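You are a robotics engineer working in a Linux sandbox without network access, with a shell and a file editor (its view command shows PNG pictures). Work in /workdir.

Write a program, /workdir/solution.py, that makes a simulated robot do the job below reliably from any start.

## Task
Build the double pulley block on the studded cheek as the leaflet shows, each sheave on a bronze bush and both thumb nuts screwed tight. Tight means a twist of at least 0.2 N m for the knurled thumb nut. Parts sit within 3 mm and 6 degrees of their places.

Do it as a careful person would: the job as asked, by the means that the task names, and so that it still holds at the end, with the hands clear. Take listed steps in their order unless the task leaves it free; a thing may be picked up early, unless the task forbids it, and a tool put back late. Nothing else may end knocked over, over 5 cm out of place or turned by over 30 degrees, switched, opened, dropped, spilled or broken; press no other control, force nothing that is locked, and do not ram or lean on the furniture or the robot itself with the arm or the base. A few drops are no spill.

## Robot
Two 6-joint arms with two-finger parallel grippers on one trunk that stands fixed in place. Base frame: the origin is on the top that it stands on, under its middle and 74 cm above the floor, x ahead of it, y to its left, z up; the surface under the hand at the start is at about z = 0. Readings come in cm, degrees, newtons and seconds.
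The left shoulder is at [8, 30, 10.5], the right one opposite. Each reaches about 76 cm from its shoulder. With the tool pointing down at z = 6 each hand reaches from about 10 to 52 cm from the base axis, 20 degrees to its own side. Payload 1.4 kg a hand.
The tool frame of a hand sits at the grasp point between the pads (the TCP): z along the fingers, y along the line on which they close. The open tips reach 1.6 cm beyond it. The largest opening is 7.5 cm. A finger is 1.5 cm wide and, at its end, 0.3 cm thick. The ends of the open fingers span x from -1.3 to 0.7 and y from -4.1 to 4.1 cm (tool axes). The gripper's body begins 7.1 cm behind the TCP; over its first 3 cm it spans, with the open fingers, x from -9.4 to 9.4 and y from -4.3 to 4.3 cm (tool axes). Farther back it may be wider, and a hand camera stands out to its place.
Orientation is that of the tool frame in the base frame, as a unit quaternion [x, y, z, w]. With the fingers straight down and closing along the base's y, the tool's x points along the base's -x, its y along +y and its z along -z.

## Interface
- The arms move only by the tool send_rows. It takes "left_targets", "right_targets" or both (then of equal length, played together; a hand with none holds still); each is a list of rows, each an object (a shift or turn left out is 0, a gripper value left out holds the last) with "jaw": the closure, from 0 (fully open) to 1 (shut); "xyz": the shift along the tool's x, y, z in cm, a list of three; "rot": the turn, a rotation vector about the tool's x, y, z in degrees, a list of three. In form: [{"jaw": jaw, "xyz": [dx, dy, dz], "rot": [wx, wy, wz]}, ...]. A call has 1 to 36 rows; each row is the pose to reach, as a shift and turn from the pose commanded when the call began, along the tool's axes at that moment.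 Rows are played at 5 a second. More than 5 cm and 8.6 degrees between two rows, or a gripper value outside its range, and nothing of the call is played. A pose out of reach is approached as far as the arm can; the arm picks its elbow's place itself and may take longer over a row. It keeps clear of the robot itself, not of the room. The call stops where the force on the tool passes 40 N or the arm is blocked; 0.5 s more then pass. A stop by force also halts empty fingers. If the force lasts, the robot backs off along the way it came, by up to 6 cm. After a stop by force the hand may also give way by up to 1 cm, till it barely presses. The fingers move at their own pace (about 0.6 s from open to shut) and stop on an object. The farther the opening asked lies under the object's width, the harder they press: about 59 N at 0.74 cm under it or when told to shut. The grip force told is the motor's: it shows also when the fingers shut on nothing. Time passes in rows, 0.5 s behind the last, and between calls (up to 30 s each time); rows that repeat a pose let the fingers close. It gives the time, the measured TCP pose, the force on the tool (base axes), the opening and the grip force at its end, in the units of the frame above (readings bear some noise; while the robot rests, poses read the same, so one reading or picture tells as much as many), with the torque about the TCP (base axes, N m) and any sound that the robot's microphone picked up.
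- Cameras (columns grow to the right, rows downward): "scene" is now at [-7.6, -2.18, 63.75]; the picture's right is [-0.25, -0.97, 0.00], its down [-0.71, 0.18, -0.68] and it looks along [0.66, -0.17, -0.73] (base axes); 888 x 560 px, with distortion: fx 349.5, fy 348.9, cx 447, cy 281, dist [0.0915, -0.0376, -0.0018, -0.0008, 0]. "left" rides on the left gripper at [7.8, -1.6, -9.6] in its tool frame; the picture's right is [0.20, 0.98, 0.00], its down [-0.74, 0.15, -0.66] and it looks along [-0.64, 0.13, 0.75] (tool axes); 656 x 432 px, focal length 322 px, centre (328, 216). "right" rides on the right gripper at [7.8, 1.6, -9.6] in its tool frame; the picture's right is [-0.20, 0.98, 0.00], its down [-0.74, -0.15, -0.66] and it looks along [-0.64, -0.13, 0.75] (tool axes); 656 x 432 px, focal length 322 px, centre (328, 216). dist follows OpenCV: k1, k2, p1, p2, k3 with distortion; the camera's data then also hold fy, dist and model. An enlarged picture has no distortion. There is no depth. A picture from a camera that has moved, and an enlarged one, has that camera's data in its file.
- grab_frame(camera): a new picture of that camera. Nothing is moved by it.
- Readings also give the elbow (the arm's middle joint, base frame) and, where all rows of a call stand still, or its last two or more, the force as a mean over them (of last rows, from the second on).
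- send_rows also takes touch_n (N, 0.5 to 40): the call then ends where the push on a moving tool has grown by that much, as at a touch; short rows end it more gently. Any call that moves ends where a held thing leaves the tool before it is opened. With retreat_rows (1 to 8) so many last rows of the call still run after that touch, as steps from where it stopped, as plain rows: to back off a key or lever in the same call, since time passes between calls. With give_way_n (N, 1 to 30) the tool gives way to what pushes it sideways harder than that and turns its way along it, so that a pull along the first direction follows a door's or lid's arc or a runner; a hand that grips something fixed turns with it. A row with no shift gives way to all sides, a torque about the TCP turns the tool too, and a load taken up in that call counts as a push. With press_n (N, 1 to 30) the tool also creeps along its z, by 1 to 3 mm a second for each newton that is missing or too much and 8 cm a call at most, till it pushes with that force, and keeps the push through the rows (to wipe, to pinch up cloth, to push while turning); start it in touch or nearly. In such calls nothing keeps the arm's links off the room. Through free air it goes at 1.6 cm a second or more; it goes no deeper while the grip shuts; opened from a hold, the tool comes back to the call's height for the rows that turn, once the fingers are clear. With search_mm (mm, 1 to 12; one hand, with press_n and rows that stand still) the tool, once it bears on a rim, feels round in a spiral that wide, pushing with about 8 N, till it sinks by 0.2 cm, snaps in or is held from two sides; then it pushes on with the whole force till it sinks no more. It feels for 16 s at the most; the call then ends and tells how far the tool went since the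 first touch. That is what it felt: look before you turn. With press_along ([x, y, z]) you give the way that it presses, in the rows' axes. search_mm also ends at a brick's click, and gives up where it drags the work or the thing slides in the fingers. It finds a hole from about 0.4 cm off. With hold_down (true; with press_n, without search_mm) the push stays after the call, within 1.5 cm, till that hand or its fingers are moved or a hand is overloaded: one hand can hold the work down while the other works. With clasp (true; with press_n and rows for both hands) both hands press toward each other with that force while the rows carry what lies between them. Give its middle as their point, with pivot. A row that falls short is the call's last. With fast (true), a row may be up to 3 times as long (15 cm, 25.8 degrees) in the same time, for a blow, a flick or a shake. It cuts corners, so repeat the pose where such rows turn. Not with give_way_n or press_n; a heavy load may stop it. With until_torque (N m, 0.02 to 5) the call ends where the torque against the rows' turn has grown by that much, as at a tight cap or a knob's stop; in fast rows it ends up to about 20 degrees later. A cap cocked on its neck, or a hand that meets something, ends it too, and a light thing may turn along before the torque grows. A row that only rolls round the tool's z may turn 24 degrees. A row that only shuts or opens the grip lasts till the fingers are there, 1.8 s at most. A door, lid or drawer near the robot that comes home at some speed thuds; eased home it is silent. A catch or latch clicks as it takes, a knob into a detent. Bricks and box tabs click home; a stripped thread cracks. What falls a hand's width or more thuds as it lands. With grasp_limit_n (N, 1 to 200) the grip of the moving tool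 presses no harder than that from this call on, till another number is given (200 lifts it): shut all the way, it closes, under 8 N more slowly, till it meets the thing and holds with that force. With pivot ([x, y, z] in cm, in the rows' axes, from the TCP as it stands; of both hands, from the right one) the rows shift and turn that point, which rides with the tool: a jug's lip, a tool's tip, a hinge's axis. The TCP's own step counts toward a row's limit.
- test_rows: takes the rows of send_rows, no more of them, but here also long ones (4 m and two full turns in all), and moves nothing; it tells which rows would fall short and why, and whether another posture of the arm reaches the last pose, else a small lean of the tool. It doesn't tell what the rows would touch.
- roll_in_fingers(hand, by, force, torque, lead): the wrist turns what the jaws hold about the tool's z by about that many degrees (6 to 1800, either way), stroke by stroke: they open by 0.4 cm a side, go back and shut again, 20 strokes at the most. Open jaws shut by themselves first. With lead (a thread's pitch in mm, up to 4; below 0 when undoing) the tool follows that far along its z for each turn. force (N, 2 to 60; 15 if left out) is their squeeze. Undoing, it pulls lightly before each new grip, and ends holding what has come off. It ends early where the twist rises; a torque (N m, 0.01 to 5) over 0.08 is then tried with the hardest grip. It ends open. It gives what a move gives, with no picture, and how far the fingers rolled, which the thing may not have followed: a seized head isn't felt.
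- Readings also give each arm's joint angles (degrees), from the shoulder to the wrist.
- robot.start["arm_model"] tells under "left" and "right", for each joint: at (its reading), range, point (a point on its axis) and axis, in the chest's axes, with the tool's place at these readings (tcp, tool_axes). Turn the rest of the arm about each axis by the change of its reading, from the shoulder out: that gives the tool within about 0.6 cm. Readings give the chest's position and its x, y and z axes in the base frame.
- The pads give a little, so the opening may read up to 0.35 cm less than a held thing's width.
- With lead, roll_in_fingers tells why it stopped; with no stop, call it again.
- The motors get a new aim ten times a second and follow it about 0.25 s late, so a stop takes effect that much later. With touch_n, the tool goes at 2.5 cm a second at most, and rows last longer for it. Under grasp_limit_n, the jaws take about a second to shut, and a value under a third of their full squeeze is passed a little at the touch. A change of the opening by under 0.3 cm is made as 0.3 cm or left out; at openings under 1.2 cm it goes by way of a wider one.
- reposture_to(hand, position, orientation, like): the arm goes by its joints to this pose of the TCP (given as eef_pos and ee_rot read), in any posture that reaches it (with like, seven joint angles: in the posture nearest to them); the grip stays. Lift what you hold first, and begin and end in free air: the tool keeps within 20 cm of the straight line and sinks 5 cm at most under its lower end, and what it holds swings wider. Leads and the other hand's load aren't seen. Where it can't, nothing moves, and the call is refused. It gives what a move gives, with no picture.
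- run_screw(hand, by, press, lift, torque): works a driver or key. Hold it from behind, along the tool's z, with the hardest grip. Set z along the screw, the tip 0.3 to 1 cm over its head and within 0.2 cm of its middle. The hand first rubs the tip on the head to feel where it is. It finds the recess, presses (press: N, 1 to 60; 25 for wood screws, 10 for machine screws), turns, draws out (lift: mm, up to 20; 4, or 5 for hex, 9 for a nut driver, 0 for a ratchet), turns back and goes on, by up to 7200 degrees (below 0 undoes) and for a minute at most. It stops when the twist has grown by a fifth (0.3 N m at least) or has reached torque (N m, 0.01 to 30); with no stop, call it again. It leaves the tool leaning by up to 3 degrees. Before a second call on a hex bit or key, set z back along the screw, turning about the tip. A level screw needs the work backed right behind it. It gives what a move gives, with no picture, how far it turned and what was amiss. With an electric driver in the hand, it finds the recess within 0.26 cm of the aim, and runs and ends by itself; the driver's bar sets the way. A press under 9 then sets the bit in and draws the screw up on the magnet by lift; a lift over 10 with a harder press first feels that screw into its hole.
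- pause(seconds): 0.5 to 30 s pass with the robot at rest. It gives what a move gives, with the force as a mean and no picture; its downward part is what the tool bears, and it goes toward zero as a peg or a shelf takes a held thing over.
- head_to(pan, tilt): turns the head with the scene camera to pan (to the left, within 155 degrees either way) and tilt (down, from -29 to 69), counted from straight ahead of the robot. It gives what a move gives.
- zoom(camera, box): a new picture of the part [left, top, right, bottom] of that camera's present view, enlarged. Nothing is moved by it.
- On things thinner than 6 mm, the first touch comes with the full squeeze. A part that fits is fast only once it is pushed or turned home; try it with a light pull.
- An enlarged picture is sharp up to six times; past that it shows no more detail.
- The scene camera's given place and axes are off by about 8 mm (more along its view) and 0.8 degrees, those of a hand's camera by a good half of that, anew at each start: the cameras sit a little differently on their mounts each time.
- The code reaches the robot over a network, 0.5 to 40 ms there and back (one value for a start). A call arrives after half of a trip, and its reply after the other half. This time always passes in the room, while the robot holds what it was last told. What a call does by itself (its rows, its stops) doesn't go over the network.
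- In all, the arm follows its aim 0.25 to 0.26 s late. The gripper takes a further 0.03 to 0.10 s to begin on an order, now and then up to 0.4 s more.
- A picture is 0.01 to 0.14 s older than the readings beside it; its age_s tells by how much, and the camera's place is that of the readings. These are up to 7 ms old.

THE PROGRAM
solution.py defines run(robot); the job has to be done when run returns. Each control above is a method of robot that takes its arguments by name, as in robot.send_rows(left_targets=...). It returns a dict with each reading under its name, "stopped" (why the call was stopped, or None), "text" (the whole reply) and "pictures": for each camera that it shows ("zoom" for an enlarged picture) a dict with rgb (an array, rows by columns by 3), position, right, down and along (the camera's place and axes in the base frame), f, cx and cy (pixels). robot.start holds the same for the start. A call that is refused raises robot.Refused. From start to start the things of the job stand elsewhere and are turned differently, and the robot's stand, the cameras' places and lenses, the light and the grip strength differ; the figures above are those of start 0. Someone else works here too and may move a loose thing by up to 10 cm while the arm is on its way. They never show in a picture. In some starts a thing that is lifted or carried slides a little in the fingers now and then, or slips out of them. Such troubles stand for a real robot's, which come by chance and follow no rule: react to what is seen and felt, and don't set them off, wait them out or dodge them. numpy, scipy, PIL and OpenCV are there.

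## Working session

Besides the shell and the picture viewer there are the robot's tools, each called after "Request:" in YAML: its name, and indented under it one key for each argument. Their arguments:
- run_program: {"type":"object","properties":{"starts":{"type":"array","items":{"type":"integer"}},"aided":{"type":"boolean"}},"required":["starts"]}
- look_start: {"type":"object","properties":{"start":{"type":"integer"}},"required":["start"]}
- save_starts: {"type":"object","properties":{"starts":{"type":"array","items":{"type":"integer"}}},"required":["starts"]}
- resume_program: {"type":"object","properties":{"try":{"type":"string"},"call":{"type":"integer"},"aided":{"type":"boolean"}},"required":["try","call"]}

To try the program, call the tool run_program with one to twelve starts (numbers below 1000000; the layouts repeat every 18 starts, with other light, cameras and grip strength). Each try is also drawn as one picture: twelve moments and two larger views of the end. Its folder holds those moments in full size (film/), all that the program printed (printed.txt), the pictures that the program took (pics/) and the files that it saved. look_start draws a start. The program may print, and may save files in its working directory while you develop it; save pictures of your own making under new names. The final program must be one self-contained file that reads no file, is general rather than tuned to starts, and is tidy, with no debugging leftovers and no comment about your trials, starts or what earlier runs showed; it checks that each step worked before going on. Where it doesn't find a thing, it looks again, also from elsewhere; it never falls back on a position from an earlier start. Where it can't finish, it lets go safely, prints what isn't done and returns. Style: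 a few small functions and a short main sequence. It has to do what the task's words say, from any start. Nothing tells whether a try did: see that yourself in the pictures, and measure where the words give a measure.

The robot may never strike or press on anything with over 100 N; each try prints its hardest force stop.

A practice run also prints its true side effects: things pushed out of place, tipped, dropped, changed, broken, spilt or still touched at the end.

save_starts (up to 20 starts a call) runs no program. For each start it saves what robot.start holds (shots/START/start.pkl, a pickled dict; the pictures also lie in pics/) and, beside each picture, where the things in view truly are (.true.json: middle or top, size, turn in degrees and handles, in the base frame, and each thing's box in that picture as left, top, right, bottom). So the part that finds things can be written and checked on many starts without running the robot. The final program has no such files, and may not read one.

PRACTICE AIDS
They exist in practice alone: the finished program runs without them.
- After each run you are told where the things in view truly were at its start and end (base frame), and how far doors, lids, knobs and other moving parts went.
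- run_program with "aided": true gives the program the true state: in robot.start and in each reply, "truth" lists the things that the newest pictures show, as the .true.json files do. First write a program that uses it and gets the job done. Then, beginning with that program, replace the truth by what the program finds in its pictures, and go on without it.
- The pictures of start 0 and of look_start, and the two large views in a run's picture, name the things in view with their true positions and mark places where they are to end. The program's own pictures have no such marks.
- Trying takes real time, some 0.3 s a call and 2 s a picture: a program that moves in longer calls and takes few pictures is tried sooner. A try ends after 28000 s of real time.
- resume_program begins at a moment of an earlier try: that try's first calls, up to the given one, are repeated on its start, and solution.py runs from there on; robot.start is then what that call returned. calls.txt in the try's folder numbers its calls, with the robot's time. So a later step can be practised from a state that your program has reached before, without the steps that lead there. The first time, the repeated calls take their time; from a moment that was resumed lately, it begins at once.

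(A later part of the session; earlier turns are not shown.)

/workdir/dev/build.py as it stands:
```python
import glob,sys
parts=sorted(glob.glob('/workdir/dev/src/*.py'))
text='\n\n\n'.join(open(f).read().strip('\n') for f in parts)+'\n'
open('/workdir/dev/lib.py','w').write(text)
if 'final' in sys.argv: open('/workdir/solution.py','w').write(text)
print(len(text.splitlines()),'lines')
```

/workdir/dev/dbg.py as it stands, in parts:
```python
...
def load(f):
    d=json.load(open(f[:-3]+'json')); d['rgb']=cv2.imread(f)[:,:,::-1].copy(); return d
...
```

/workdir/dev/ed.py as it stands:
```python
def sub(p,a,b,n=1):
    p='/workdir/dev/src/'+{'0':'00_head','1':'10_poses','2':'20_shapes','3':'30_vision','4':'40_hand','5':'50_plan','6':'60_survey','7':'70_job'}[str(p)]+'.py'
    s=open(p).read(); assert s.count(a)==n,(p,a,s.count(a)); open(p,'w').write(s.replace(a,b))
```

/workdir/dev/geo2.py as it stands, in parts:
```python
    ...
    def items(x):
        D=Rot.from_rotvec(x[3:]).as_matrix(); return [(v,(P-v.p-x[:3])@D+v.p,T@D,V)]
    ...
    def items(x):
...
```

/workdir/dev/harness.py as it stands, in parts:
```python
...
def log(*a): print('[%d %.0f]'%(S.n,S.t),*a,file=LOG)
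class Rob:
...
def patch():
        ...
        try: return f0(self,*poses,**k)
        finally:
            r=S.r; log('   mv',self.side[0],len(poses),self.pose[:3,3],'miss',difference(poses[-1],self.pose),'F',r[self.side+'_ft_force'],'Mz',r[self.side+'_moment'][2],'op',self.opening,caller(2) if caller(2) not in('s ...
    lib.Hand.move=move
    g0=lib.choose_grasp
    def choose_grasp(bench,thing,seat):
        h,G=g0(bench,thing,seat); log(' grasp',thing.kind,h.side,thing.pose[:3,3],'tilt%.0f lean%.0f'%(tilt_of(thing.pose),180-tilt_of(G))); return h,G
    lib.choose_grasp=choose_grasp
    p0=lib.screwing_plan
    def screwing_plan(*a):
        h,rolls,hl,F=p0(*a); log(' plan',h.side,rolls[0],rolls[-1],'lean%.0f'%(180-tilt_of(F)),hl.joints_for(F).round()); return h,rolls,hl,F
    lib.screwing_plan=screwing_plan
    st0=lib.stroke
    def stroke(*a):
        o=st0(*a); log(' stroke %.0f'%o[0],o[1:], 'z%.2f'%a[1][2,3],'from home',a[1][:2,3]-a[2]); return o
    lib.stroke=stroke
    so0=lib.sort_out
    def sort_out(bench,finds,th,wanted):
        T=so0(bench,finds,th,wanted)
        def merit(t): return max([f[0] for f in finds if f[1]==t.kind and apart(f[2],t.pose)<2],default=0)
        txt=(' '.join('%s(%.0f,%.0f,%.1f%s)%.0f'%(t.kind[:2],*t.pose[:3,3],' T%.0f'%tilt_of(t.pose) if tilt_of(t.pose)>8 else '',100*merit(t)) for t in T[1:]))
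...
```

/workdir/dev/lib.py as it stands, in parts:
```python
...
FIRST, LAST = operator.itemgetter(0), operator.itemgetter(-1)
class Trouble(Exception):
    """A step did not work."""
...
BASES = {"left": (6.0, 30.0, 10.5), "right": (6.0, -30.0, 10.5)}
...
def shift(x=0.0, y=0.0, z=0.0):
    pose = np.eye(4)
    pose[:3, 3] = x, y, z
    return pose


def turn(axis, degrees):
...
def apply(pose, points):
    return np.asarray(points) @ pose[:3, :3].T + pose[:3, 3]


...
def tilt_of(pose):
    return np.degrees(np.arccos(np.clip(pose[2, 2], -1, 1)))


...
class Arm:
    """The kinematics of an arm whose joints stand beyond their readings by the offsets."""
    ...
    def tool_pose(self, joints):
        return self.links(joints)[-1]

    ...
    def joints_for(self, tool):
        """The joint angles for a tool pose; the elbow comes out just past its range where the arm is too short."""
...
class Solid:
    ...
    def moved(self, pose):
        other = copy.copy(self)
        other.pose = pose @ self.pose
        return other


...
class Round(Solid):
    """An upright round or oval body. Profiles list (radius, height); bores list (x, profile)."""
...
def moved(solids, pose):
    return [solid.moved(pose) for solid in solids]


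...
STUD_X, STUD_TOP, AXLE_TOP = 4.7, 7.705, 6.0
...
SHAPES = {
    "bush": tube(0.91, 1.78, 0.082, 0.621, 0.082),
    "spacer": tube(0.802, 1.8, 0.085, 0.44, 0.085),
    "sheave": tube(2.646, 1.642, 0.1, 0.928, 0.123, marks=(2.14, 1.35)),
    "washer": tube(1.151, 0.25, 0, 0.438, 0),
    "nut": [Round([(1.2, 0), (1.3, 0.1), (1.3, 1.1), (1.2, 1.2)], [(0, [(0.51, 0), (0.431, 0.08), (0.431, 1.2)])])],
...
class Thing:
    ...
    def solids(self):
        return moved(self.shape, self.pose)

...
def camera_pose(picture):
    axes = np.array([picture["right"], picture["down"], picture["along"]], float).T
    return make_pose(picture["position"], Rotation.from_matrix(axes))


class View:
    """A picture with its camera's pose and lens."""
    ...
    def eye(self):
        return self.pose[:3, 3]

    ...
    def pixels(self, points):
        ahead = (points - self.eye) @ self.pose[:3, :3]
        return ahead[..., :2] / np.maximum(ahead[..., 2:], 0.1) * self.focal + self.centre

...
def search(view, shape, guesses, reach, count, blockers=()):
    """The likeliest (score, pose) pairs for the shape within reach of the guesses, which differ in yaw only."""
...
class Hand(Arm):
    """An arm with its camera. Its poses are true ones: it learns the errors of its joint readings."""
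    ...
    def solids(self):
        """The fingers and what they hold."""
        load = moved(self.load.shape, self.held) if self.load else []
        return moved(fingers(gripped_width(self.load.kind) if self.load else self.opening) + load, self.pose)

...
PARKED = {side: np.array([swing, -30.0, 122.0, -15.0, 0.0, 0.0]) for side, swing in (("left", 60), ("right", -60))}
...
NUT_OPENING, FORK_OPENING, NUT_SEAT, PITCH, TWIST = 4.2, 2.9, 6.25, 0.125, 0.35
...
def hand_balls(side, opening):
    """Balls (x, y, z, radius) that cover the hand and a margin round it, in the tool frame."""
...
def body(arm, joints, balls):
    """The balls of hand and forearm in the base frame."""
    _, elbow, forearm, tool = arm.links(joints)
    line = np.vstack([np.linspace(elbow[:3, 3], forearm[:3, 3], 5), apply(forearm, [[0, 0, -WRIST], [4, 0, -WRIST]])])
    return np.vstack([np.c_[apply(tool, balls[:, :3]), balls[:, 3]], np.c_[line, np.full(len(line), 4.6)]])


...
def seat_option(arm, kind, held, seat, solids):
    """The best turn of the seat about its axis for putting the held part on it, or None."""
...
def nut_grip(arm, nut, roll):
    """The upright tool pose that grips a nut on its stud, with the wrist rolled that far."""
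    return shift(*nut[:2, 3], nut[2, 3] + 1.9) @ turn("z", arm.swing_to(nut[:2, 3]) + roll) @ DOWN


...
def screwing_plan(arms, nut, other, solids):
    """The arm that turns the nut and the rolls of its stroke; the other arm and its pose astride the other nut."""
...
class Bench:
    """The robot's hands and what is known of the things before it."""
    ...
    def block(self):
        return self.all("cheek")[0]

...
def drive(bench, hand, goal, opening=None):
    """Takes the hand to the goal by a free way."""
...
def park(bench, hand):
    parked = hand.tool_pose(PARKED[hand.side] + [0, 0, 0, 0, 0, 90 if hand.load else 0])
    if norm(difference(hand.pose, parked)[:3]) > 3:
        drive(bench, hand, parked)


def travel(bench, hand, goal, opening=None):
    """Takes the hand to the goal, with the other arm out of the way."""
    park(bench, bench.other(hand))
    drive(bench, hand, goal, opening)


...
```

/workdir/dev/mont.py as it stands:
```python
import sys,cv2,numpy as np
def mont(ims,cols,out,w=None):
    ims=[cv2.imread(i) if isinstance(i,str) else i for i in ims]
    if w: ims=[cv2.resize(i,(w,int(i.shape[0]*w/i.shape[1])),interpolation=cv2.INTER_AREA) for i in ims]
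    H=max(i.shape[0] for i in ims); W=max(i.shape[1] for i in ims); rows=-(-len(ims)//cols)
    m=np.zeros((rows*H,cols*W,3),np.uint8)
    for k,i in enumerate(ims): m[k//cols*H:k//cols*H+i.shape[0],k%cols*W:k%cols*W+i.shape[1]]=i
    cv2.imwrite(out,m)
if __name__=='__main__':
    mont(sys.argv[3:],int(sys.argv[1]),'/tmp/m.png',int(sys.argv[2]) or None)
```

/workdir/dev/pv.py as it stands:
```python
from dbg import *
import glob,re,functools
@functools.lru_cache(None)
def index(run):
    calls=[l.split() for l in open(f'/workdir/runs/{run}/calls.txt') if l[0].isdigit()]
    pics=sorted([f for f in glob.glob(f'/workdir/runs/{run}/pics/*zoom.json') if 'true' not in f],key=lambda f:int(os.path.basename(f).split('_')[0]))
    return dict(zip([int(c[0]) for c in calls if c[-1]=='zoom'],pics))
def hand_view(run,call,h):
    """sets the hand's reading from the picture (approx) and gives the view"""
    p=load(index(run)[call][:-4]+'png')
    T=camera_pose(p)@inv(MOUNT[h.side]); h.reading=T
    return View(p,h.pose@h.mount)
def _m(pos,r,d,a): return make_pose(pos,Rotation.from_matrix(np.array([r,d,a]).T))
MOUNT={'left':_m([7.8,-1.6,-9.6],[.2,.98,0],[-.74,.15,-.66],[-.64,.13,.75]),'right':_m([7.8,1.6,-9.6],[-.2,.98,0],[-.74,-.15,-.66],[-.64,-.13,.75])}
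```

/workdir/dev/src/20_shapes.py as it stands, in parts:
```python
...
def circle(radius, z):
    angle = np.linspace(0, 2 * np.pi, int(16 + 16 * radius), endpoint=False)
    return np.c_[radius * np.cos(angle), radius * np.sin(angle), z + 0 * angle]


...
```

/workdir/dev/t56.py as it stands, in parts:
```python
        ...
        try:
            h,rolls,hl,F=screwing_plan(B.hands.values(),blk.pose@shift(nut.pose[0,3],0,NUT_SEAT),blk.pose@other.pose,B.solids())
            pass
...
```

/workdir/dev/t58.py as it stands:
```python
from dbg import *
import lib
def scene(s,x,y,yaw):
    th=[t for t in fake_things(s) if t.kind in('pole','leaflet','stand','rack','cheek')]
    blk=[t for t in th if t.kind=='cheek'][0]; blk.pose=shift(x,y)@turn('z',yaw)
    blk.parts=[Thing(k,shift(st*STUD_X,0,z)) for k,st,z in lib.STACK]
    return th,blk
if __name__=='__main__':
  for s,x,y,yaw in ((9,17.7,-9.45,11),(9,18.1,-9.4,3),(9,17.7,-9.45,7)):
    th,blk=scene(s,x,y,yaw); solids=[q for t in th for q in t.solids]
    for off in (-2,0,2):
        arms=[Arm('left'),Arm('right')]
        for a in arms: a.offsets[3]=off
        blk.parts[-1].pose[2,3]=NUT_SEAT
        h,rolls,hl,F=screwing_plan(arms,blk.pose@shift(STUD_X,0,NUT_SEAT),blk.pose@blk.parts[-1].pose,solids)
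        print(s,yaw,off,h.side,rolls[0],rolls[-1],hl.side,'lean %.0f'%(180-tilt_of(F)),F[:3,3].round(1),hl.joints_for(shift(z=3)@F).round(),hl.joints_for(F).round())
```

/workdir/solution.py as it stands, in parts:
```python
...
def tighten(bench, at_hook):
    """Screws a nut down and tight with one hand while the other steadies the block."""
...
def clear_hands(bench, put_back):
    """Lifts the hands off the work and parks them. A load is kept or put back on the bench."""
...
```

```bash
cd /workdir && export PYTHONPATH=dev:$PYTHONPATH OMP_NUM_THREADS=1 && cat > /tmp/e.py <<'EOF'
from dbg import *
import re,glob,json
out=pickle.load(open('runs/048_start1035/probe.pkl','rb')); out2=pickle.load(open('runs/049_start1035/probe.pkl','rb'))
T=turn('y',-15.4); R={}
def gap(b,r=2.4):
    p=apply(inv(T),b[...,:3]); return norm(p[...,:2],axis=-1)-r-b[...,3]
for tag,o in (('A',out),('B',out2)):
  for side,J,t in o:
    m=re.search(r'row (\d+): ([^;]*);',t); a=Arm(side); balls=hand_balls(side,4.2)
    if not m: continue
    k=int(m.group(1))-1
    if 'body' in m.group(2) and (k>=9 if tag=='A' else k<5):
        b=body(a,J[max(k-1,0)],balls); g=gap(b); i=g.argmin()
        name='arm%d'%(i-len(balls)) if i>=len(balls) else 'hand %s'%('cam' if i>=len(balls)-5 else 'motor' if i>=len(balls)-8 else 'body' if i>=len(balls)-28 else 'finger')
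        R.setdefault((tag,name),[]).append((round(float(g[i]),1),int(b[i,2])))
for k,v in sorted(R.items()): print(k,sorted(v)[-22:])
ims=[]
for run in ('046_start1012','046_start1035'):
    for f in sorted(glob.glob('runs/%s/pics/*_scene.json'%run))[1:2]:
        print(f, list(json.load(open(f)).keys()))
EOF
python3 /tmp/e.py; grep -n "^def " dev/dbg.py dev/pv.py; ls runs/046_start1012/pics | head -8; cat runs/046_start1012/pics/$(ls runs/046_start1012/pics | grep zoom.json | head -1)
```

```text
('A', 'arm3') [(-1.3, 25), (-0.3, 24)]
('A', 'arm4') [(0.2, 29), (0.5, 27), (0.6, 30)]
('A', 'arm5') [(-0.9, 24), (-0.9, 24), (-0.6, 17), (-0.6, 21), (-0.6, 24), (-0.6, 26), (-0.4, 18), (-0.4, 18), (-0.1, 15), (0.0, 16), (-0.0, 19), (0.1, 26), (0.3, 20), (1.4, 25)]
('A', 'arm6') [(-0.6, 15), (-0.6, 17), (-0.4, 21), (-0.4, 22), (-0.3, 16), (-0.3, 20), (-0.2, 17), (-0.2, 23), (-0.1, 17), (-0.1, 25), (0.0, 24), (0.1, 21), (0.7, 13), (1.2, 18), (1.2, 18), (1.3, 24), (1.5, 23), (1.8, 16)]
('A', 'hand body') [(-0.6, 13), (-0.4, 24), (-0.4, 27), (0.1, 14), (0.3, 14), (0.5, 16), (1.1, 10)]
('A', 'hand cam') [(-1.0, 13), (-0.8, 14), (-0.8, 18), (-0.5, 25), (0.0, 35), (0.5, 31), (0.8, 20), (0.8, 33), (0.9, 21), (1.4, 20), (1.6, 12), (1.6, 17), (1.9, 14), (2.1, 13), (2.4, 10), (2.5, 14), (2.5, 16), (3.5, 8), (4.3, 9)]
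('A', 'hand finger') [(0.7, 28), (0.8, 15), (0.9, 17), (1.1, 22), (1.1, 24), (1.2, 12), (1.2, 15), (1.3, 4), (1.3, 10), (1.4, 10), (1.4, 13), (1.6, 17), (1.7, 10), (1.7, 11), (1.7, 31), (1.9, 7), (2.0, 15), (2.3, 6), (2.3, 7), (2.5, 8), (2.7, 21), (3.6, 4)]
('B', 'arm6') [(2.2, 18), (2.2, 18), (2.2, 18), (2.2, 18), (2.2, 18), (2.2, 18), (2.2, 18), (2.2, 18), (2.2, 18), (2.2, 18), (2.2, 18), (2.2, 18), (2.2, 18), (2.2, 18), (2.2, 18), (2.2, 18), (2.2, 18), (2.2, 18), (2.2, 18), (2.2, 18), (2.2, 18), (2.2, 19)]
runs/046_start1012/pics/005_scene.json ['position', 'right', 'down', 'along', 'f', 'cx', 'cy', 'fy', 'dist', 'model', 'age_s']
runs/046_start1035/pics/005_scene.json ['position', 'right', 'down', 'along', 'f', 'cx', 'cy', 'fy', 'dist', 'model', 'age_s']
dev/dbg.py:7:def true_pose(t):
dev/dbg.py:11:def true_things(s):
dev/dbg.py:14:def overlay(view,solids,blockers=(),k=1,crop=True,text=None,im=None,col=(0,255,0)):
dev/dbg.py:23:def load(f):
dev/dbg.py:25:def tile(ims,cols,w=300,h=None,out='/tmp/m.png'):
dev/dbg.py:30:def fake_things(s,noise=0.):
dev/pv.py:4:def index(run):
dev/pv.py:8:def hand_view(run,call,h):
dev/pv.py:13:def _m(pos,r,d,a): return make_pose(pos,Rotation.from_matrix(np.array([r,d,a]).T))
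000_left.json
000_left.png
000_right.json
000_right.png
000_scene.json
000_scene.png
005_scene.json
005_scene.png
{"position": [-8.23, -1.61, 62.75], "right": [-0.2023, -0.9793, 0.0], "down": [-0.7916, 0.1635, -0.5888], "along": [0.5766, -0.1191, -0.8083], "f": 408.1, "cx": 445.7, "cy": 281.0, "age_s": 0.024}
```

```bash
cd /workdir && export PYTHONPATH=dev:$PYTHONPATH OMP_NUM_THREADS=1 && sed -n 392,470p dev/src/60_survey.py; sed -n 120,160p dev/src/20_shapes.py; sed -n 218,240p dev/src/20_shapes.py; sed -n 14,40p dev/dbg.py; cat > /tmp/f.py <<'EOF'
from dbg import *
import glob,json
ims=[]
for f in ('runs/046_start1012/pics/005_scene','runs/046_start1035/pics/005_scene'):
    d=json.load(open(f+'.json')); im=cv2.imread(f+'.png'); d['rgb']=im[...,::-1].copy(); v=View(d,camera_pose(d))
    for T,col in ((np.eye(4),(0,0,255)),(turn('y',-15.4),(0,255,0))):
        for z in (0,6,12,18,24,30,36):
            cv2.polylines(im,[v.pixels(apply(T,circle(2.4,z))).round().astype(np.int32)],True,col,1)
    ims.append(cv2.resize(im[260:560,300:600],None,fx=2.5,fy=2.5))
cv2.imwrite('/tmp/m.png',np.hstack(ims))
EOF
python3 /tmp/f.py
```

```text
def sort_out(bench, finds, things, wanted):
    """Adds to the things the best finds that neither overlap nor hide each other, as many of each kind as wanted."""
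    def rank(find):
        merit, kind, pose, _ = find
        return (OBLONG + (kind,)).index(kind), 0.15 * bench.doubts(kind, pose) - merit

    def distinct(thing, other):
        one_view = thing.kind == "washer" or norm(eyes[thing] - eyes.get(other, 0)) < 1
        least = (3 if one_view else 5.5) if other.kind == thing.kind else 2 if thing.toppled else 1.3
        return norm(other.middle - thing.middle) > least

    eyes = {}
    for _, kind, pose, eye in sorted(finds, key=rank):
        thing = laid_down(kind, pose, eye, things)
        eyes[thing] = eye
        rim = apply(thing.pose, circle(0.8 * SHAPES[kind][0].high[1], SHAPES[kind][0].high[2]))
        screens = [solid for other in things for solid in other.solids if solid.high[2] < 50]
        if (sum(other.kind == kind for other in things) < wanted[kind] and hidden(rim, eye, screens).mean() < 0.6
                and all(distinct(thing, other) for other in things if other.kind not in ("rack", "stand"))):
            things = things + [thing]
            if kind == "cheek" and bench.all(kind):
                thing.parts = bench.block.parts
            if kind == "hook plate" and all(other.kind != "rack" for other in things):
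                things.append(Thing("rack", shift(z=-1.8) @ thing.pose))
    return things


def survey(bench, needed=tuple(COUNTS)):
    """Finds the block and the loose parts, and looks again from elsewhere for any needed ones that are missing."""
    loads = [hand.load for hand in bench.hands.values() if hand.load]
    taken = loads + [part for block in bench.all("cheek") for part in block.parts]
    wanted = {kind: count - sum(thing.kind == kind for thing in taken) for kind, count in COUNTS.items()}
    earlier = [(0, thing.kind, thing.pose, thing.middle + [0, 0, 40]) for thing in bench.things
               if thing.kind in wanted and thing not in loads and (thing.kind == "cheek" or not thing.lost)]
    fixed = ("stand", "cheek", "rack") if "hook plate" in bench.sighted else ("stand", "cheek")
    finds, fixtures = [], [thing for thing in bench.all(*fixed) if not thing.lost and thing not in loads]
    found = fixtures

    def missing():
        trusted = [thing.kind for thing in found if thing in fixtures or bench.doubts(thing.kind, thing.pose) < 2]
        return {kind for kind, count in wanted.items() if trusted.count(kind) < count}

    def searches(views):
        """Upright things first, then leaning washers, and after a setback toppled parts."""
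        yield [find for kind in sorted({kind.replace("hook plate", "top cheek") for kind in missing()})
               for find in finds_of(bench, views, kind, toppled=False)]
        if "washer" in missing():
            yield leaning_washers(bench, views)
        for kind in sorted(missing() - {"washer", *OBLONG}) if bench.setbacks else ():
            yield finds_of(bench, views, kind, toppled=True)

    for views in outlooks(bench, lambda: missing() & set(needed)):
        arms = [solid for hand in bench.hands.values() for solid in hand.solids[2:] + [limbs(hand, hand.joints, 3.5)]]
        for more in searches(views):
            finds += [(merit, kind, pose, eye) for merit, kind, pose, eye in more
                      if not hidden(apply(pose, circle(0.6, height_of(kind))), eye, arms).any()]
            found = sort_out(bench, finds + earlier, bench.all("pole", "leaflet") + fixtures, wanted)
            bench.things = found + loads
    if not bench.all("cheek"):
        raise Trouble("the cheek is nowhere to be seen")


def plate(holes):
    return [Round([(6.39, 0), (6.39, 0.8)], [(x, [(r, 0), (r, 0.8)]) for x, r in holes], oval=True)]


def moved(solids, pose):
    return [solid.moved(pose) for solid in solids]


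def fingers(opening):
    return [Finger(opening / 2 + 1e-3), Finger(-opening / 2 - 1e-3)]


STUD_X, STUD_TOP, AXLE_TOP = 4.7, 7.705, 6.0
POSTS, LEANING = (-3, 3), shift(1.4, 0, 1.7) @ turn("y", 44) @ shift(z=-0.125)
HOLES = [(-STUD_X, 0.463), (0, 0.652), (STUD_X, 0.463)]
LEAFLET_FACE = Box([-21.1, 0, 0], [21.1, 0.05, 30.3], drawn=True).moved(shift(z=0.1) @ turn("x", -29.7))
HOOK_LINE = np.array([[10.75 + 1.85 * np.cos(a), 1.85 * np.sin(a), 0.8] for a in np.linspace(-0.5, 2.8, 16)])
STUD = [(0.396, 0.8), (0.396, 5.78), (0.396, STUD_TOP - 0.21), (0.24, STUD_TOP)]
SHAPES = {
    "bush": tube(0.91, 1.78, 0.082, 0.621, 0.082),
    "spacer": tube(0.802, 1.8, 0.085, 0.44, 0.085),
    "sheave": tube(2.646, 1.642, 0.1, 0.928, 0.123, marks=(2.14, 1.35)),
    "washer": tube(1.151, 0.25, 0, 0.438, 0),
    "nut": [Round([(1.2, 0), (1.3, 0.1), (1.3, 1.1), (1.2, 1.2)], [(0, [(0.51, 0), (0.431, 0.08), (0.431, 1.2)])])],
    "top cheek": plate(HOLES),
    "hook plate": plate(HOLES) + [Box([6.3, -0.7, 0], [8.6, 0.7, 0.8]), Box([8.6, -2.3, 0], [13.2, 2.3, 0.8])],
    "cheek": plate([]) + [Round([(0.6, 0.8), (0.6, AXLE_TOP - 0.27), (0.4, AXLE_TOP)])]
    + [Round(STUD, x=x) for x in (-STUD_X, STUD_X)],
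    "stand": [Box([-5, -2, 0], [5, 2, 0.8], drawn=True)]
    + [Round(profile, x=x) for x in POSTS for profile in ([(0.6, 0.8), (0.6, 2.2)], [(0.33, 2.2), (0.33, 2.9)])],
    "rack": [Box([-7, -3.6, 0], [13.7, 12.2, 0.8])]
    + [Box([x - 0.6, -3.6, 0], [x + 0.6, 12.2, 1.8]) for x in (-2, 4.2)],
    "leaflet": [Flimsy([-21, -0.5, 0], [21, 6, 30.3]).moved(LEAFLET_FACE.pose), Flimsy([-21, 6, 0], [21, 19, 10]),
                Box([-200, 20, 0], [200, 60, 9]), Box([-200, 24, 0], [200, 60, 100])],
    "pole": [Round([(radius, 0), (radius, height)]) for radius, height in ((5.3, 1.2), (3.6, 6), (2.4, 70))],
}
PLATES = ("cheek", "hook plate", "top cheek")
OBLONG = PLATES + ("stand",)

def hidden(points, eye, solids):
    """Which of the points the solids hide from the eye."""
    result = np.zeros(len(points), bool)
    for solid in solids:
        into = inv(solid.pose)
        start = apply(into, points)
        ray = apply(into, eye) - start + 1e-9
        a, b = (solid.low - start) / ray, (solid.high - start) / ray
        near = np.maximum(np.minimum(a, b).max(1), 0.03 / norm(ray, axis=1))
        far = np.minimum(np.maximum(a, b).min(1), 1)
        hit = (near < far) & ~result
        if hit.any():
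            steps = np.linspace(near[hit], far[hit], 20)[..., None]
            result[hit] = (solid.gap(start[hit] + steps * ray[hit]) < -0.004).any(0)
    return result


def outline(solids, eye, blockers=()):
    """Points on the edges of the solids that the eye sees, and the edges' directions there."""
    points, directions = [], []
    for solid in solids:
        for line in solid.lines(apply(inv(solid.pose), eye)) if solid.drawn else ():
            line = apply(solid.pose, line)
def overlay(view,solids,blockers=(),k=1,crop=True,text=None,im=None,col=(0,255,0)):
    if im is None: im=cv2.resize(view.rgb[:,:,::-1],None,fx=k,fy=k,interpolation=cv2.INTER_CUBIC)
    P,_=outline(solids,view.eye,blockers); P=P[view.shows(P)]
    uv=(view.pixels(P)+.5)*k-.5
    for u in uv: cv2.circle(im,tuple(np.rint(u*16).astype(int).tolist()),13,col,-1,cv2.LINE_AA,4)
    if crop and len(uv):
        lo=np.maximum(uv.min(0)-25,0).astype(int); hi=(uv.max(0)+25).astype(int); im=im[lo[1]:hi[1],lo[0]:hi[0]].copy()
    if text: cv2.putText(im,text,(3,14),cv2.FONT_HERSHEY_SIMPLEX,.45,(0,0,0),3); cv2.putText(im,text,(3,14),cv2.FONT_HERSHEY_SIMPLEX,.45,(255,255,255),1)
    return im
def load(f):
    d=json.load(open(f[:-3]+'json')); d['rgb']=cv2.imread(f)[:,:,::-1].copy(); return d
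def tile(ims,cols,w=300,h=None,out='/tmp/m.png'):
    h=h or w; o=[]
    for i in ims:
        k=min(w/i.shape[1],h/i.shape[0]); c=np.zeros((h,w,3),np.uint8); j=cv2.resize(i,None,fx=k,fy=k,interpolation=cv2.INTER_AREA if k<1 else cv2.INTER_CUBIC)[:h,:w]; c[:j.shape[0],:j.shape[1]]=j; o.append(c)
    mont(o,cols,out)
def fake_things(s,noise=0.):
    TH=true_things(s); rng=np.random.default_rng(s); out=[]
    if s%18==8 and sum(k=='washer' for k,_,_ in TH)==1:
        W=[t for k,t,_ in TH if k=='washer'][0]; L=[t for k,t,_ in TH if k=='leaflet'][0]
        TH.append(('washer',shift(*(L[:3,0]*-4.6))@shift(0,0,-1.4)@W,{'tilt':44,'centre':[0,0,1.6]}))
    L=[t for k,t,_ in TH if k=='leaflet'][0]; W=sorted([t for k,t,_ in TH if k=='washer'],key=lambda t:-t[2,3])
    d=W[1][:3,3]-W[0][:3,3]; u=L[:3,0]*np.sign(d@L[:3,0]); S=shift(*(W[0][:3,3]+3*u)[:2])@turn('z',np.degrees(np.arctan2(u[1],u[0])))
    for k,T,t in TH:
        if k=='leaflet': T=T@shift(0,-9.65)
        if k=='washer' and t['tilt']>20: T=shift(T[0,3],T[1,3],1.6)@turn('z',yaw_of(S)+float(os.environ.get('WY',0)))@turn('y',-44)@shift(z=-.125)
        elif k=='washer': T[2,3]=2.2 if T[2,3]>2 else .8
```

View /tmp/m.png

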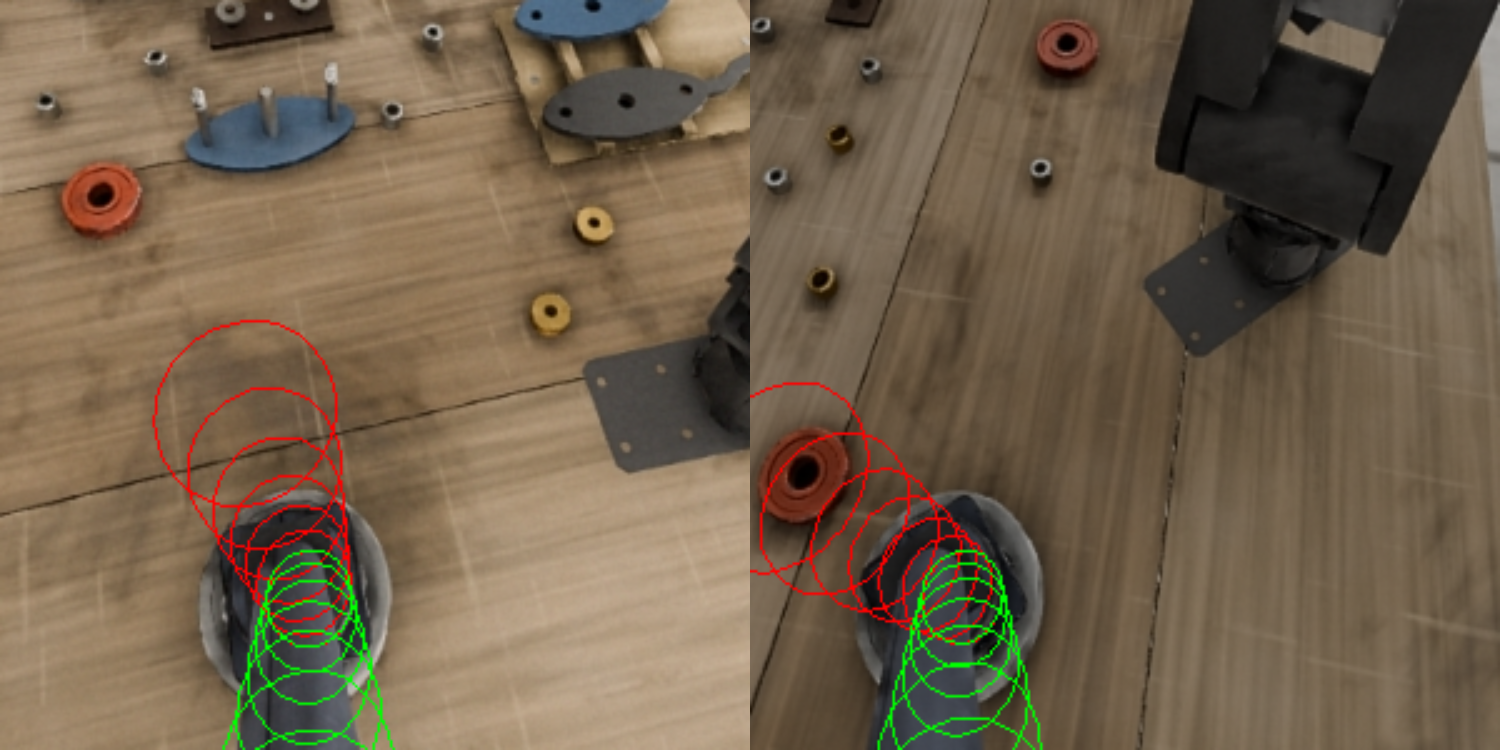

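```bash
cd /workdir && export PYTHONPATH=dev:$PYTHONPATH OMP_NUM_THREADS=1 && cp -r dev/src dev/src_v2 && cp dev/lib.py dev/lib_v2.py && cat > /tmp/g.py <<'EOF'
from dbg import *
import re
out=pickle.load(open('runs/048_start1035/probe.pkl','rb')); out2=pickle.load(open('runs/049_start1035/probe.pkl','rb'))
stops=[]
for tag,o in (('A',out),('B',out2)):
  for side,J,t in o:
    m=re.search(r'row (\d+): ([^;]*);',t); a=Arm(side); balls=hand_balls(side,4.2)
    if not m: continue
    k=int(m.group(1))-1
    if 'body' in m.group(2) and (k>=9 if tag=='A' else k<5): stops.append((tag,body(a,J[max(k-1,0)],balls)))
def gap(b,x0,lean,r):
    p=apply(inv(shift(x0)@turn('y',-lean)),b[...,:3]); return norm(p[...,:2],axis=-1)-r-b[...,3]
for x0,lean in ((0,15.4),(1,16.5),(1.5,17),(2,17.5),(2,19),(3,19),(3,21),(4,21),(4,23)):
    g=np.array([gap(b,x0,lean,2.4).min() for t,b in stops if t=='A']); h=np.array([gap(b,x0,lean,2.4).min() for t,b in stops if t=='B'])
    print(x0,lean,np.percentile(g,[0,10,50,90,97,100]).round(1),'std %.2f'%g.std(),'stuck',h.max().round(1))
EOF
python3 /tmp/g.py; nproc
```

```text
0 15.4 [-1.3 -0.6  0.3  2.   2.6  4.3] std 1.09 stuck 2.2
1 16.5 [-1.7 -1.  -0.1  1.4  2.1  3.5] std 1.01 stuck 1.8
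1.5 17 [-2.  -1.3 -0.4  1.1  1.8  3.1] std 0.98 stuck 1.6
2 17.5 [-2.2 -1.6 -0.7  0.8  1.5  2.7] std 0.96 stuck 1.4
2 19 [-1.6 -1.2 -0.2  1.1  1.9  2.9] std 0.93 stuck 1.7
3 19 [-2.5 -2.  -1.1  0.3  1.   1.9] std 0.92 stuck 1.1
3 21 [-2.  -1.5 -0.5  0.7  1.3  2.2] std 0.90 stuck 1.5
4 21 [-2.9 -2.2 -1.3  0.1  0.6  1.3] std 0.91 stuck 1.0
4 23 [-2.4 -1.7 -0.8  0.7  1.2  2.1] std 0.92 stuck 1.3
1
```

```bash
cd /workdir && export PYTHONPATH=dev:$PYTHONPATH OMP_NUM_THREADS=1 && python3 - <<'EOF'
from ed import sub
sub(2,'''class Finger(Solid):''','''class Pole(Round):
    """The head's pole; the robot stops an arm some way short of it."""

    margin = 1.8


class Finger(Solid):''')
sub(2,'''    "pole": [Round([(radius, 0), (radius, height)]) for radius, height in ((5.3, 1.2), (3.6, 6), (2.4, 70))],
''','''    "pole": [Round([(5.3, 0), (5.3, 1.2)]), Round([(3.6, 0), (3.6, 6)]),
             Pole([(2.4, 4), (2.4, 60)]).moved(shift(2) @ turn("y", -17.5))],
''')
sub(5,'''def screwing_plan(arms, nut, other, solids):
    """The arm that turns the nut and the rolls of its stroke; the other arm and its pose astride the other nut."""
''','''def screwing_plans(arms, nut, other, solids):
    """Plans as (cost, arm that turns the nut, rolls of its stroke, other arm, its pose astride the other nut)."""
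''')
sub(5,'''    return min(plans, key=FIRST)[1:]''','''    return plans''')
sub(7,'''def choose_grasp(bench, thing, seat):''','''def ranked(bench, options):
    """The options by their costs, which each setback blurs more, so that what has failed is not just repeated."""
    luck = np.random.default_rng(bench.setbacks).uniform(0, bench.setbacks, len(options))
    return [options[index][1:] for index in np.argsort(luck + [option[0] for option in options])]


def choose_grasp(bench, thing, seat):''')
sub(7,'''    luck = np.random.default_rng(bench.setbacks).uniform(0, bench.setbacks, len(options))
    for index in np.argsort(luck + [cost for cost, _, _ in options])[:60]:
        _, hand, local = options[index]
''','''    for hand, local in ranked(bench, options)[:60]:
''')
sub(7,'''    hand, rolls, helper, fork = screwing_plan(bench.hands.values(), seat, block.pose @ other.pose, bench.solids())
''','''    plans = screwing_plans(bench.hands.values(), seat, block.pose @ other.pose, bench.solids())
    hand, rolls, helper, fork = ranked(bench, plans)[0]
''')
EOF
python3 dev/build.py; cat > dev/t59.py <<'EOF'
# tightening plans + routes over block poses
from dbg import *
import lib
from t58 import scene
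POLE=SHAPES['pole'][2]
class FH(Arm):
    def __init__(s,side,off):
        super().__init__(side); s.offsets=np.array([0,0,0,off,0,0.]); s.load=None; s.opening=4.2; s.joints=PARKED[side].copy()
    pose=property(lambda s:s.tool_pose(s.joints))
    balls=Hand.balls
    def move(s,*t,opening=None,**k):
        for i,P in enumerate(t):
            b=body(s,s.joints_for(P),s.balls(opening)); G.append((POLE.gap(apply(inv(POLE.pose),b[:,:3]))-b[:,3]).min())
        s.joints=s.joints_for(t[-1]); s.opening=opening or s.opening; return {'stopped':None}
    def settle(s,t,*a): s.move(t)
def trial(s,x,y,yaw,off,setbacks=0,hook=1):
    global G
    th,blk=scene(s,x,y,yaw); B=Bench.__new__(Bench); B.things=th; B.hands={k:FH(k,off) for k in BASES}; B.setbacks=setbacks; out=[]
    for i in (0,1):
        nut,other=sorted(blk.parts[-2:],key=lambda n:n.pose[0,3]*hook,reverse=bool(i)); G=[99]
        try:
            plans=screwing_plans(B.hands.values(),blk.pose@shift(nut.pose[0,3],0,NUT_SEAT),blk.pose@other.pose,B.solids())
            h,rolls,hl,F=ranked(B,plans)[0]; out.append('%s%d..%d l%.0f J%.0f n%d/%d'%(h.side[0],rolls[0],rolls[-1],180-tilt_of(F),hl.joints_for(F)[0],sum(p[1] is h for p in plans),len(plans)))
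            travel(B,hl,shift(z=3)@F,NUT_OPENING); hl.move(F,opening=FORK_OPENING); drive(B,h,shift(z=2.5)@nut_grip(h,blk.pose@nut.pose,rolls[0]),NUT_OPENING)
            park(B,h); hl.move(shift(z=3)@F); park(B,hl); out.append('g%.1f |'%min(G))
        except Trouble as e: out.append('FAIL %s |'%e); [setattr(h,'joints',PARKED[h.side].copy()) for h in B.hands.values()]
        nut.pose[2,3]=NUT_SEAT
    return ' '.join(out)
if __name__=='__main__':
    for yaw in (-15,-5,3,11,20,35):
        for off in (-2,0,2): t=time.time(); print(yaw,off,trial(9,17.8,-9.4,yaw,off),'%.0fs'%(time.time()-t),flush=True)
    for k in range(1,6): print('setbacks',k,trial(9,17.7,-9.45,11,0,k))
EOF
python3 dev/t59.py
```

```text
1677 lines
-15 -2 l0..-100 l45 J18 n21/27 g7.5 | FAIL there is no room to turn the nut | 4s
-15 0 l0..-100 l45 J18 n23/30 g7.5 | l100..60 l60 J117 n3/3 g2.4 | 5s
-15 2 l0..-100 l45 J18 n25/33 g7.5 | l100..50 l60 J117 n3/3 g2.4 | 3s
-5 -2 r100..0 l50 J-46 n14/17 g4.9 | l100..60 l55 J118 n4/5 g4.5 | 3s
-5 0 r100..0 l50 J-46 n16/20 g4.9 | l100..40 l55 J118 n4/5 g4.5 | 3s
-5 2 r100..0 l50 J-46 n18/22 g4.9 | l100..30 l55 J118 n5/6 g4.5 | 3s
3 -2 r100..0 l45 J-47 n22/22 g5.2 | l100..40 l55 J119 n4/5 g3.2 | 3s
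3 0 r100..0 l45 J-47 n23/24 g5.2 | l100..30 l55 J119 n5/6 g3.2 | 3s
3 2 r100..0 l45 J-47 n23/24 g5.2 | l100..-60 l55 J119 n20/21 g3.2 | 3s
11 -2 r100..-100 l60 J-43 n28/28 g5.6 | l100..30 l55 J118 n5/6 g2.3 | 4s
11 0 r100..-100 l60 J-43 n30/30 g5.6 | l100..-100 l60 J119 n22/23 g2.2 | 4s
11 2 r100..-100 l60 J-43 n31/31 g5.6 | l100..-100 l60 J119 n22/23 g2.2 | 4s
20 -2 r100..-10 l50 J-45 n28/28 g6.1 | l100..-40 l70 J114 n21/22 g5.4 | 4s
20 0 r100..-10 l50 J-45 n29/29 g6.1 | l100..-40 l70 J114 n21/22 g5.4 | 5s
20 2 r100..-100 l60 J-43 n29/29 g6.1 | l100..-40 l70 J114 n21/22 g5.4 | 4s
35 -2 r100..-100 l60 J-42 n31/31 g7.2 | l100..-40 l50 J115 n24/24 g2.8 | 3s
35 0 r100..-100 l60 J-42 n32/32 g7.2 | l100..-40 l50 J115 n24/24 g2.8 | 3s
35 2 r100..-100 l60 J-42 n33/33 g7.2 | l100..-40 l50 J115 n24/24 g2.8 | 3s
setbacks 1 r100..-100 l60 J-44 n30/30 g5.5 | l100..-100 l65 J121 n21/22 g2.7 |
setbacks 2 r100..10 l40 J-48 n30/30 g5.5 | l100..-100 l60 J120 n21/22 g3.1 |
setbacks 3 r100..10 l40 J-48 n30/30 g5.5 | l100..-100 l60 J120 n21/22 g3.1 |
setbacks 4 r100..10 l40 J-48 n30/30 g5.5 | l100..-100 l60 J120 n21/22 g3.1 |
setbacks 5 r100..10 l40 J-48 n30/30 g5.5 | l100..-100 l60 J120 n21/22 g3.1 |
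```

```bash
cd /workdir && export PYTHONPATH=dev:$PYTHONPATH OMP_NUM_THREADS=1 && sed -i 's/h,rolls,hl,F=screwing_plan(B.hands.values(),blk.pose@shift(nut.pose\[0,3\],0,NUT_SEAT),blk.pose@other.pose,B.solids())/h,rolls,hl,F=ranked(B,screwing_plans(B.hands.values(),blk.pose@shift(nut.pose[0,3],0,NUT_SEAT),blk.pose@other.pose,B.solids()))[0]; out.append("%s%d"%(h.side[0],rolls[0]-rolls[-1]))/' dev/t56.py && timeout 560 python3 dev/t56.py 0
```

```text
0 (20,3,120) buL/30[6.4 3.2] spR/30[6.7 3.4] r110 l200 T[21 20] 31s
1 (22,2,141) hoR/12[4.2 12.5] toR/30[3.8 10.3] nuR/24[6.9 4.6] r140 l200 T[11 11] 28s
2 (24,-2,60) shL[7.1 4.5] spR/30[6.0 2.6] waL/24[3.1 5.5] r200 l110 T[6 6] 26s
3 (19,0,90) buL/30[6.0 3.6] nuR[5.0 4.1] r200 l200 T[24 23] 35s
4 (19,-2,90) spR[6.2 4.9] waL[4.7 3.2] waR[4.0 3.0] r80 l200 T[16 17] 41s
5 (19,-2,90) shL[4.5 3.9] spL[6.4 4.9] waR[5.0 4.3] waR[5.2 4.0] nuR[6.6 4.9] r80 l200 T[22 23] 36s
6 (19,4,120) chR[4.9 6.2] r110 l200 T[21 22] 36s
7 (18,3,90) buR[4.3 17.9] hoR/12[3.8 14.4] spL[3.4 5.1] toR/30[3.8 12.2] r200 l200 T[7 9] 26s
AttributeError: 'NoneType' object has no attribute 'radians'

The above exception was the direct cause of the following exception:

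Traceback (most recent call last):
  File "/workdir/dev/t56.py", line 38, in <module>
    try: yaw=carry(th,blk.pose@seat)
             ~~~~~^^^^^^^^^^^^^^^^^^
  File "/workdir/dev/t56.py", line 21, in carry
    yaw=seat_option(h,th.kind,h.held,seat,B.solids(th)); low=seat@turn('z',yaw)@inv(h.held)
                                                                  ~~~~^^^^^^^^^
  File "/workdir/dev/lib.py", line 43, in turn
    pose[i, i] = pose[j, j] = np.cos(np.radians(degrees))
                                     ~~~~~~~~~~^^^^^^^^^
TypeError: loop of ufunc does not support argument 0 of type NoneType which has no callable radians method
```

```bash
cd /workdir && export PYTHONPATH=dev:$PYTHONPATH OMP_NUM_THREADS=1 && python3 - <<'EOF'
f='dev/t56.py'; t=open(f).read()
t=t.replace("yaw=seat_option(h,th.kind,h.held,seat,B.solids(th)); low=","yaw=seat_option(h,th.kind,h.held,seat,B.solids(th))\n        if yaw is None: h.load=None; raise Trouble('no seat, toppled=%s'%th.toppled)\n        low=")
open(f,'w').write(t)
EOF
timeout 560 python3 dev/t56.py 0 8 9 10 11 12 13 14 15 16 17
```

```text
8 (25,0,90) WASHER! no seat, toppled=True waR/18[4.2 3.8] r200 l200 T[10 9] 24s
9 (18,-9,15) spL[4.9 7.3] spR/35[5.8 1.9] nuR/47[3.4 3.9] r120 l200 T[3 8] 27s
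10 (24,-2,60) buR[4.1 17.8] spR[4.4 15.4] spL[6.3 4.0] hoR[4.3 12.1] buL/47[4.7 2.8] spL[5.0 2.9] waL[3.3 6.4] waR[4.8 6.2] r200 l110 T[4 6] 28s
11 (25,2,120) nuR[6.4 4.1] r110 l200 T[17 15] 26s
12 (25,2,135) buL[5.2 3.1] spL[6.6 4.8] spR[3.4 2.5] r130 l200 T[12 9] 27s
13 (19,-2,90) nuR[6.8 4.7] r80 l200 T[24 26] 27s
14 (19,-2,90) hoR[4.3 17.9] buR[5.5 4.8] waR[6.6 4.9] r80 l200 T[20 21] 26s
15 (18,3,105) shL[4.5 4.0] nuR[6.7 4.8] r70 l200 T[22 22] 30s
16 (19,-2,90) buL/47[8.7 4.4] spL[4.3 4.8] waR[3.1 3.2] waR[5.3 4.1] nuR/6[4.3 4.7] r80 l200 T[22 24] 30s
17 (18,8,150) buL[4.9 5.7] waL[3.8 6.7] nuL[4.5 7.5] l200 r200 T[10 16] 42s
```

```bash
cd /workdir && export PYTHONPATH=dev:$PYTHONPATH OMP_NUM_THREADS=1 && cat > dev/t60.py <<'EOF'
from t59 import *
import t59
NEW=SHAPES['pole'][2]; OLD=Round([(2.4,0),(2.4,70)])
def sweeps(s,x,y,yaw,off):
    th,blk=scene(s,x,y,yaw); solids=[q for t in th for q in t.solids]; arms=[Arm('left'),Arm('right')]; out=[]
    for a in arms: a.offsets[3]=off
    for sg in (-1,1):
        try:
            p=min(screwing_plans(arms,blk.pose@shift(sg*STUD_X,0,NUT_SEAT),blk.pose@shift(-sg*STUD_X,0,NUT_SEAT if sg>0 else 7),solids),key=FIRST); out.append('%d'%(p[2][0]-p[2][-1]))
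        except Trouble: out.append('XX')
    return '/'.join(out)
for s,x,y,yaw in ((9,17.5,-9.3,15),(15,17.5,3,105),(13,18,-1,90),(17,17.5,8,150),(7,17.5,1.5,90)):
    for name,P in (('old',OLD),('new',NEW)):
        SHAPES['pole'][2]=P
        print(s,name,*['%d:%s'%(yaw+d,sweeps(s,x,y,yaw+d,-2)) for d in (-40,-30,-20,-10,0,10,20)],flush=True)
EOF
timeout 560 python3 dev/t60.py
```

```text
9 old -25:200/90 -15:100/40 -5:100/50 5:100/70 15:200/200 25:200/200 35:200/200
9 new -25:200/90 -15:100/40 -5:100/50 5:100/70 15:200/200 25:200/200 35:200/140
15 old 65:200/120 75:200/90 85:100/200 95:200/200 105:70/200 115:110/200 125:120/200
15 new 65:200/120 75:200/90 85:100/200 95:200/200 105:70/200 115:100/200 125:120/200
13 old 50:200/130 60:200/100 70:200/110 80:70/200 90:80/200 100:90/200 110:100/200
13 new 50:200/130 60:200/100 70:200/80 80:70/200 90:80/200 100:90/200 110:100/200
17 old 110:70/200 120:80/200 130:130/200 140:130/200 150:130/200 160:160/200 170:140/200
17 new 110:70/200 120:80/200 130:90/200 140:130/200 150:130/200 160:140/200 170:140/200
7 old 50:200/130 60:200/120 70:200/100 80:90/90 90:200/200 100:80/200 110:110/200
7 new 50:200/130 60:200/120 70:200/100 80:90/90 90:200/200 100:80/200 110:100/200
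```

```bash
cd /workdir && python3 - <<'EOF'
f='dev/harness.py'; t=open(f).read()
a=t.index("    p0=lib.screwing_plan"); b=t.index("    st0=lib.stroke")
t=t[:a]+"""    sd0=lib.steady
    def steady(bench,hl,F):
        F2=bench.block.pose@F; log(' plan helper',hl.side,'lean%.0f'%(180-tilt_of(F2)),hl.joints_for(F2).round()); return sd0(bench,hl,F)
    lib.steady=steady
"""+t[b:]
open(f,'w').write(t)
EOF
cat > dev/sol_q.py <<'EOF'
import sys; sys.path.insert(0,'/workdir/dev')
from harness import *
def run(robot):
    import os; here=os.getcwd(); os.chdir('/workdir')
    from t58 import scene
    th,blk=scene(9,17.7,-9.45,11); os.chdir(here)
    patch(); R=Rob(robot); R.start=dict(robot.start); R.start['pictures']={c:robot.grab_frame(camera=c)['pictures'][c] for c in ('left','right')}
    B=lib.Bench(R); B.things=th; blk.parts[-1].pose[2,3]=NUT_SEAT
    s0=lib.stroke; n=[0]
    def stroke(*a):
        n[0]+=1
        if n[0]>2: raise SystemExit
        return s0(*a)
    lib.stroke=stroke
    try:
        lib.clear_hands(B,False); lib.tighten(B,at_hook=True)
    except SystemExit: lib.clear_hands(B,False); print('two strokes made, hands parked')
    except Exception: print(traceback.format_exc()[-500:])
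EOF
cp dev/sol_q.py solution.py
```

```text
(no output)
```

Request:
resume_program:
  try: "046_start1035"
  call: 730

```text
start 1035: the program ran to its end; ended at 1244 s after 38 calls; force stops 0; side effects: none; picture: runs/050_start1035/film.png
truly, at the start (base frame, cm): studded cheek middle [34.3, -42.4, 3.9], turned -81.0 degrees; hook plate middle [56.2, -47.0, 2.2], turned -45.0 degrees; top cheek middle [60.0, -39.3, 2.2], turned -41.0 degrees; bronze bush middle [22.4, -1.5, 0.9], turned 148.0 degrees; rope sheave middle [29.6, -27.1, 0.8], turned -72.0 degrees; steel spacer middle [37.3, -12.4, 0.9], turned 139.0 degrees; steel spacer middle [46.4, -6.9, 0.9], turned -71.0 degrees; bronze bush middle [32.7, -7.5, 0.9], turned 177.0 degrees; rope sheave middle [11.3, 4.5, 0.8], turned -46.0 degrees; steel spacer middle [20.7, -18.9, 0.9], turned 86.0 degrees; steel spacer middle [32.0, -2.1, 0.9], turned 131.0 degrees; thick washer middle [46.6, -15.3, 0.9], turned -42.0 degrees; thick washer middle [49.1, -18.7, 2.3], turned -45.0 degrees; knurled thumb nut middle [72.5, -30.7, 0.6], turned 103.0 degrees; knurled thumb nut middle [45.7, -24.7, 0.6], turned 170.0 degrees; pulley leaflet middle [58.7, -1.1, 13.3], turned -46.0 degrees
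truly, at the end (base frame, cm): studded cheek middle [18.0, -9.6, 3.9], turned 8.0 degrees; hook plate middle [21.4, -9.1, 3.0], turned 8.0 degrees; top cheek middle [18.0, -9.6, 5.6], turned 8.0 degrees; thick washer middle [22.6, -8.9, 6.1], turned 35.0 degrees; knurled thumb nut middle [13.3, -10.2, 6.8], turned 131.0 degrees; knurled thumb nut middle [22.7, -8.9, 7.4], turned 170.0 degrees
two strokes made, hands parked
```

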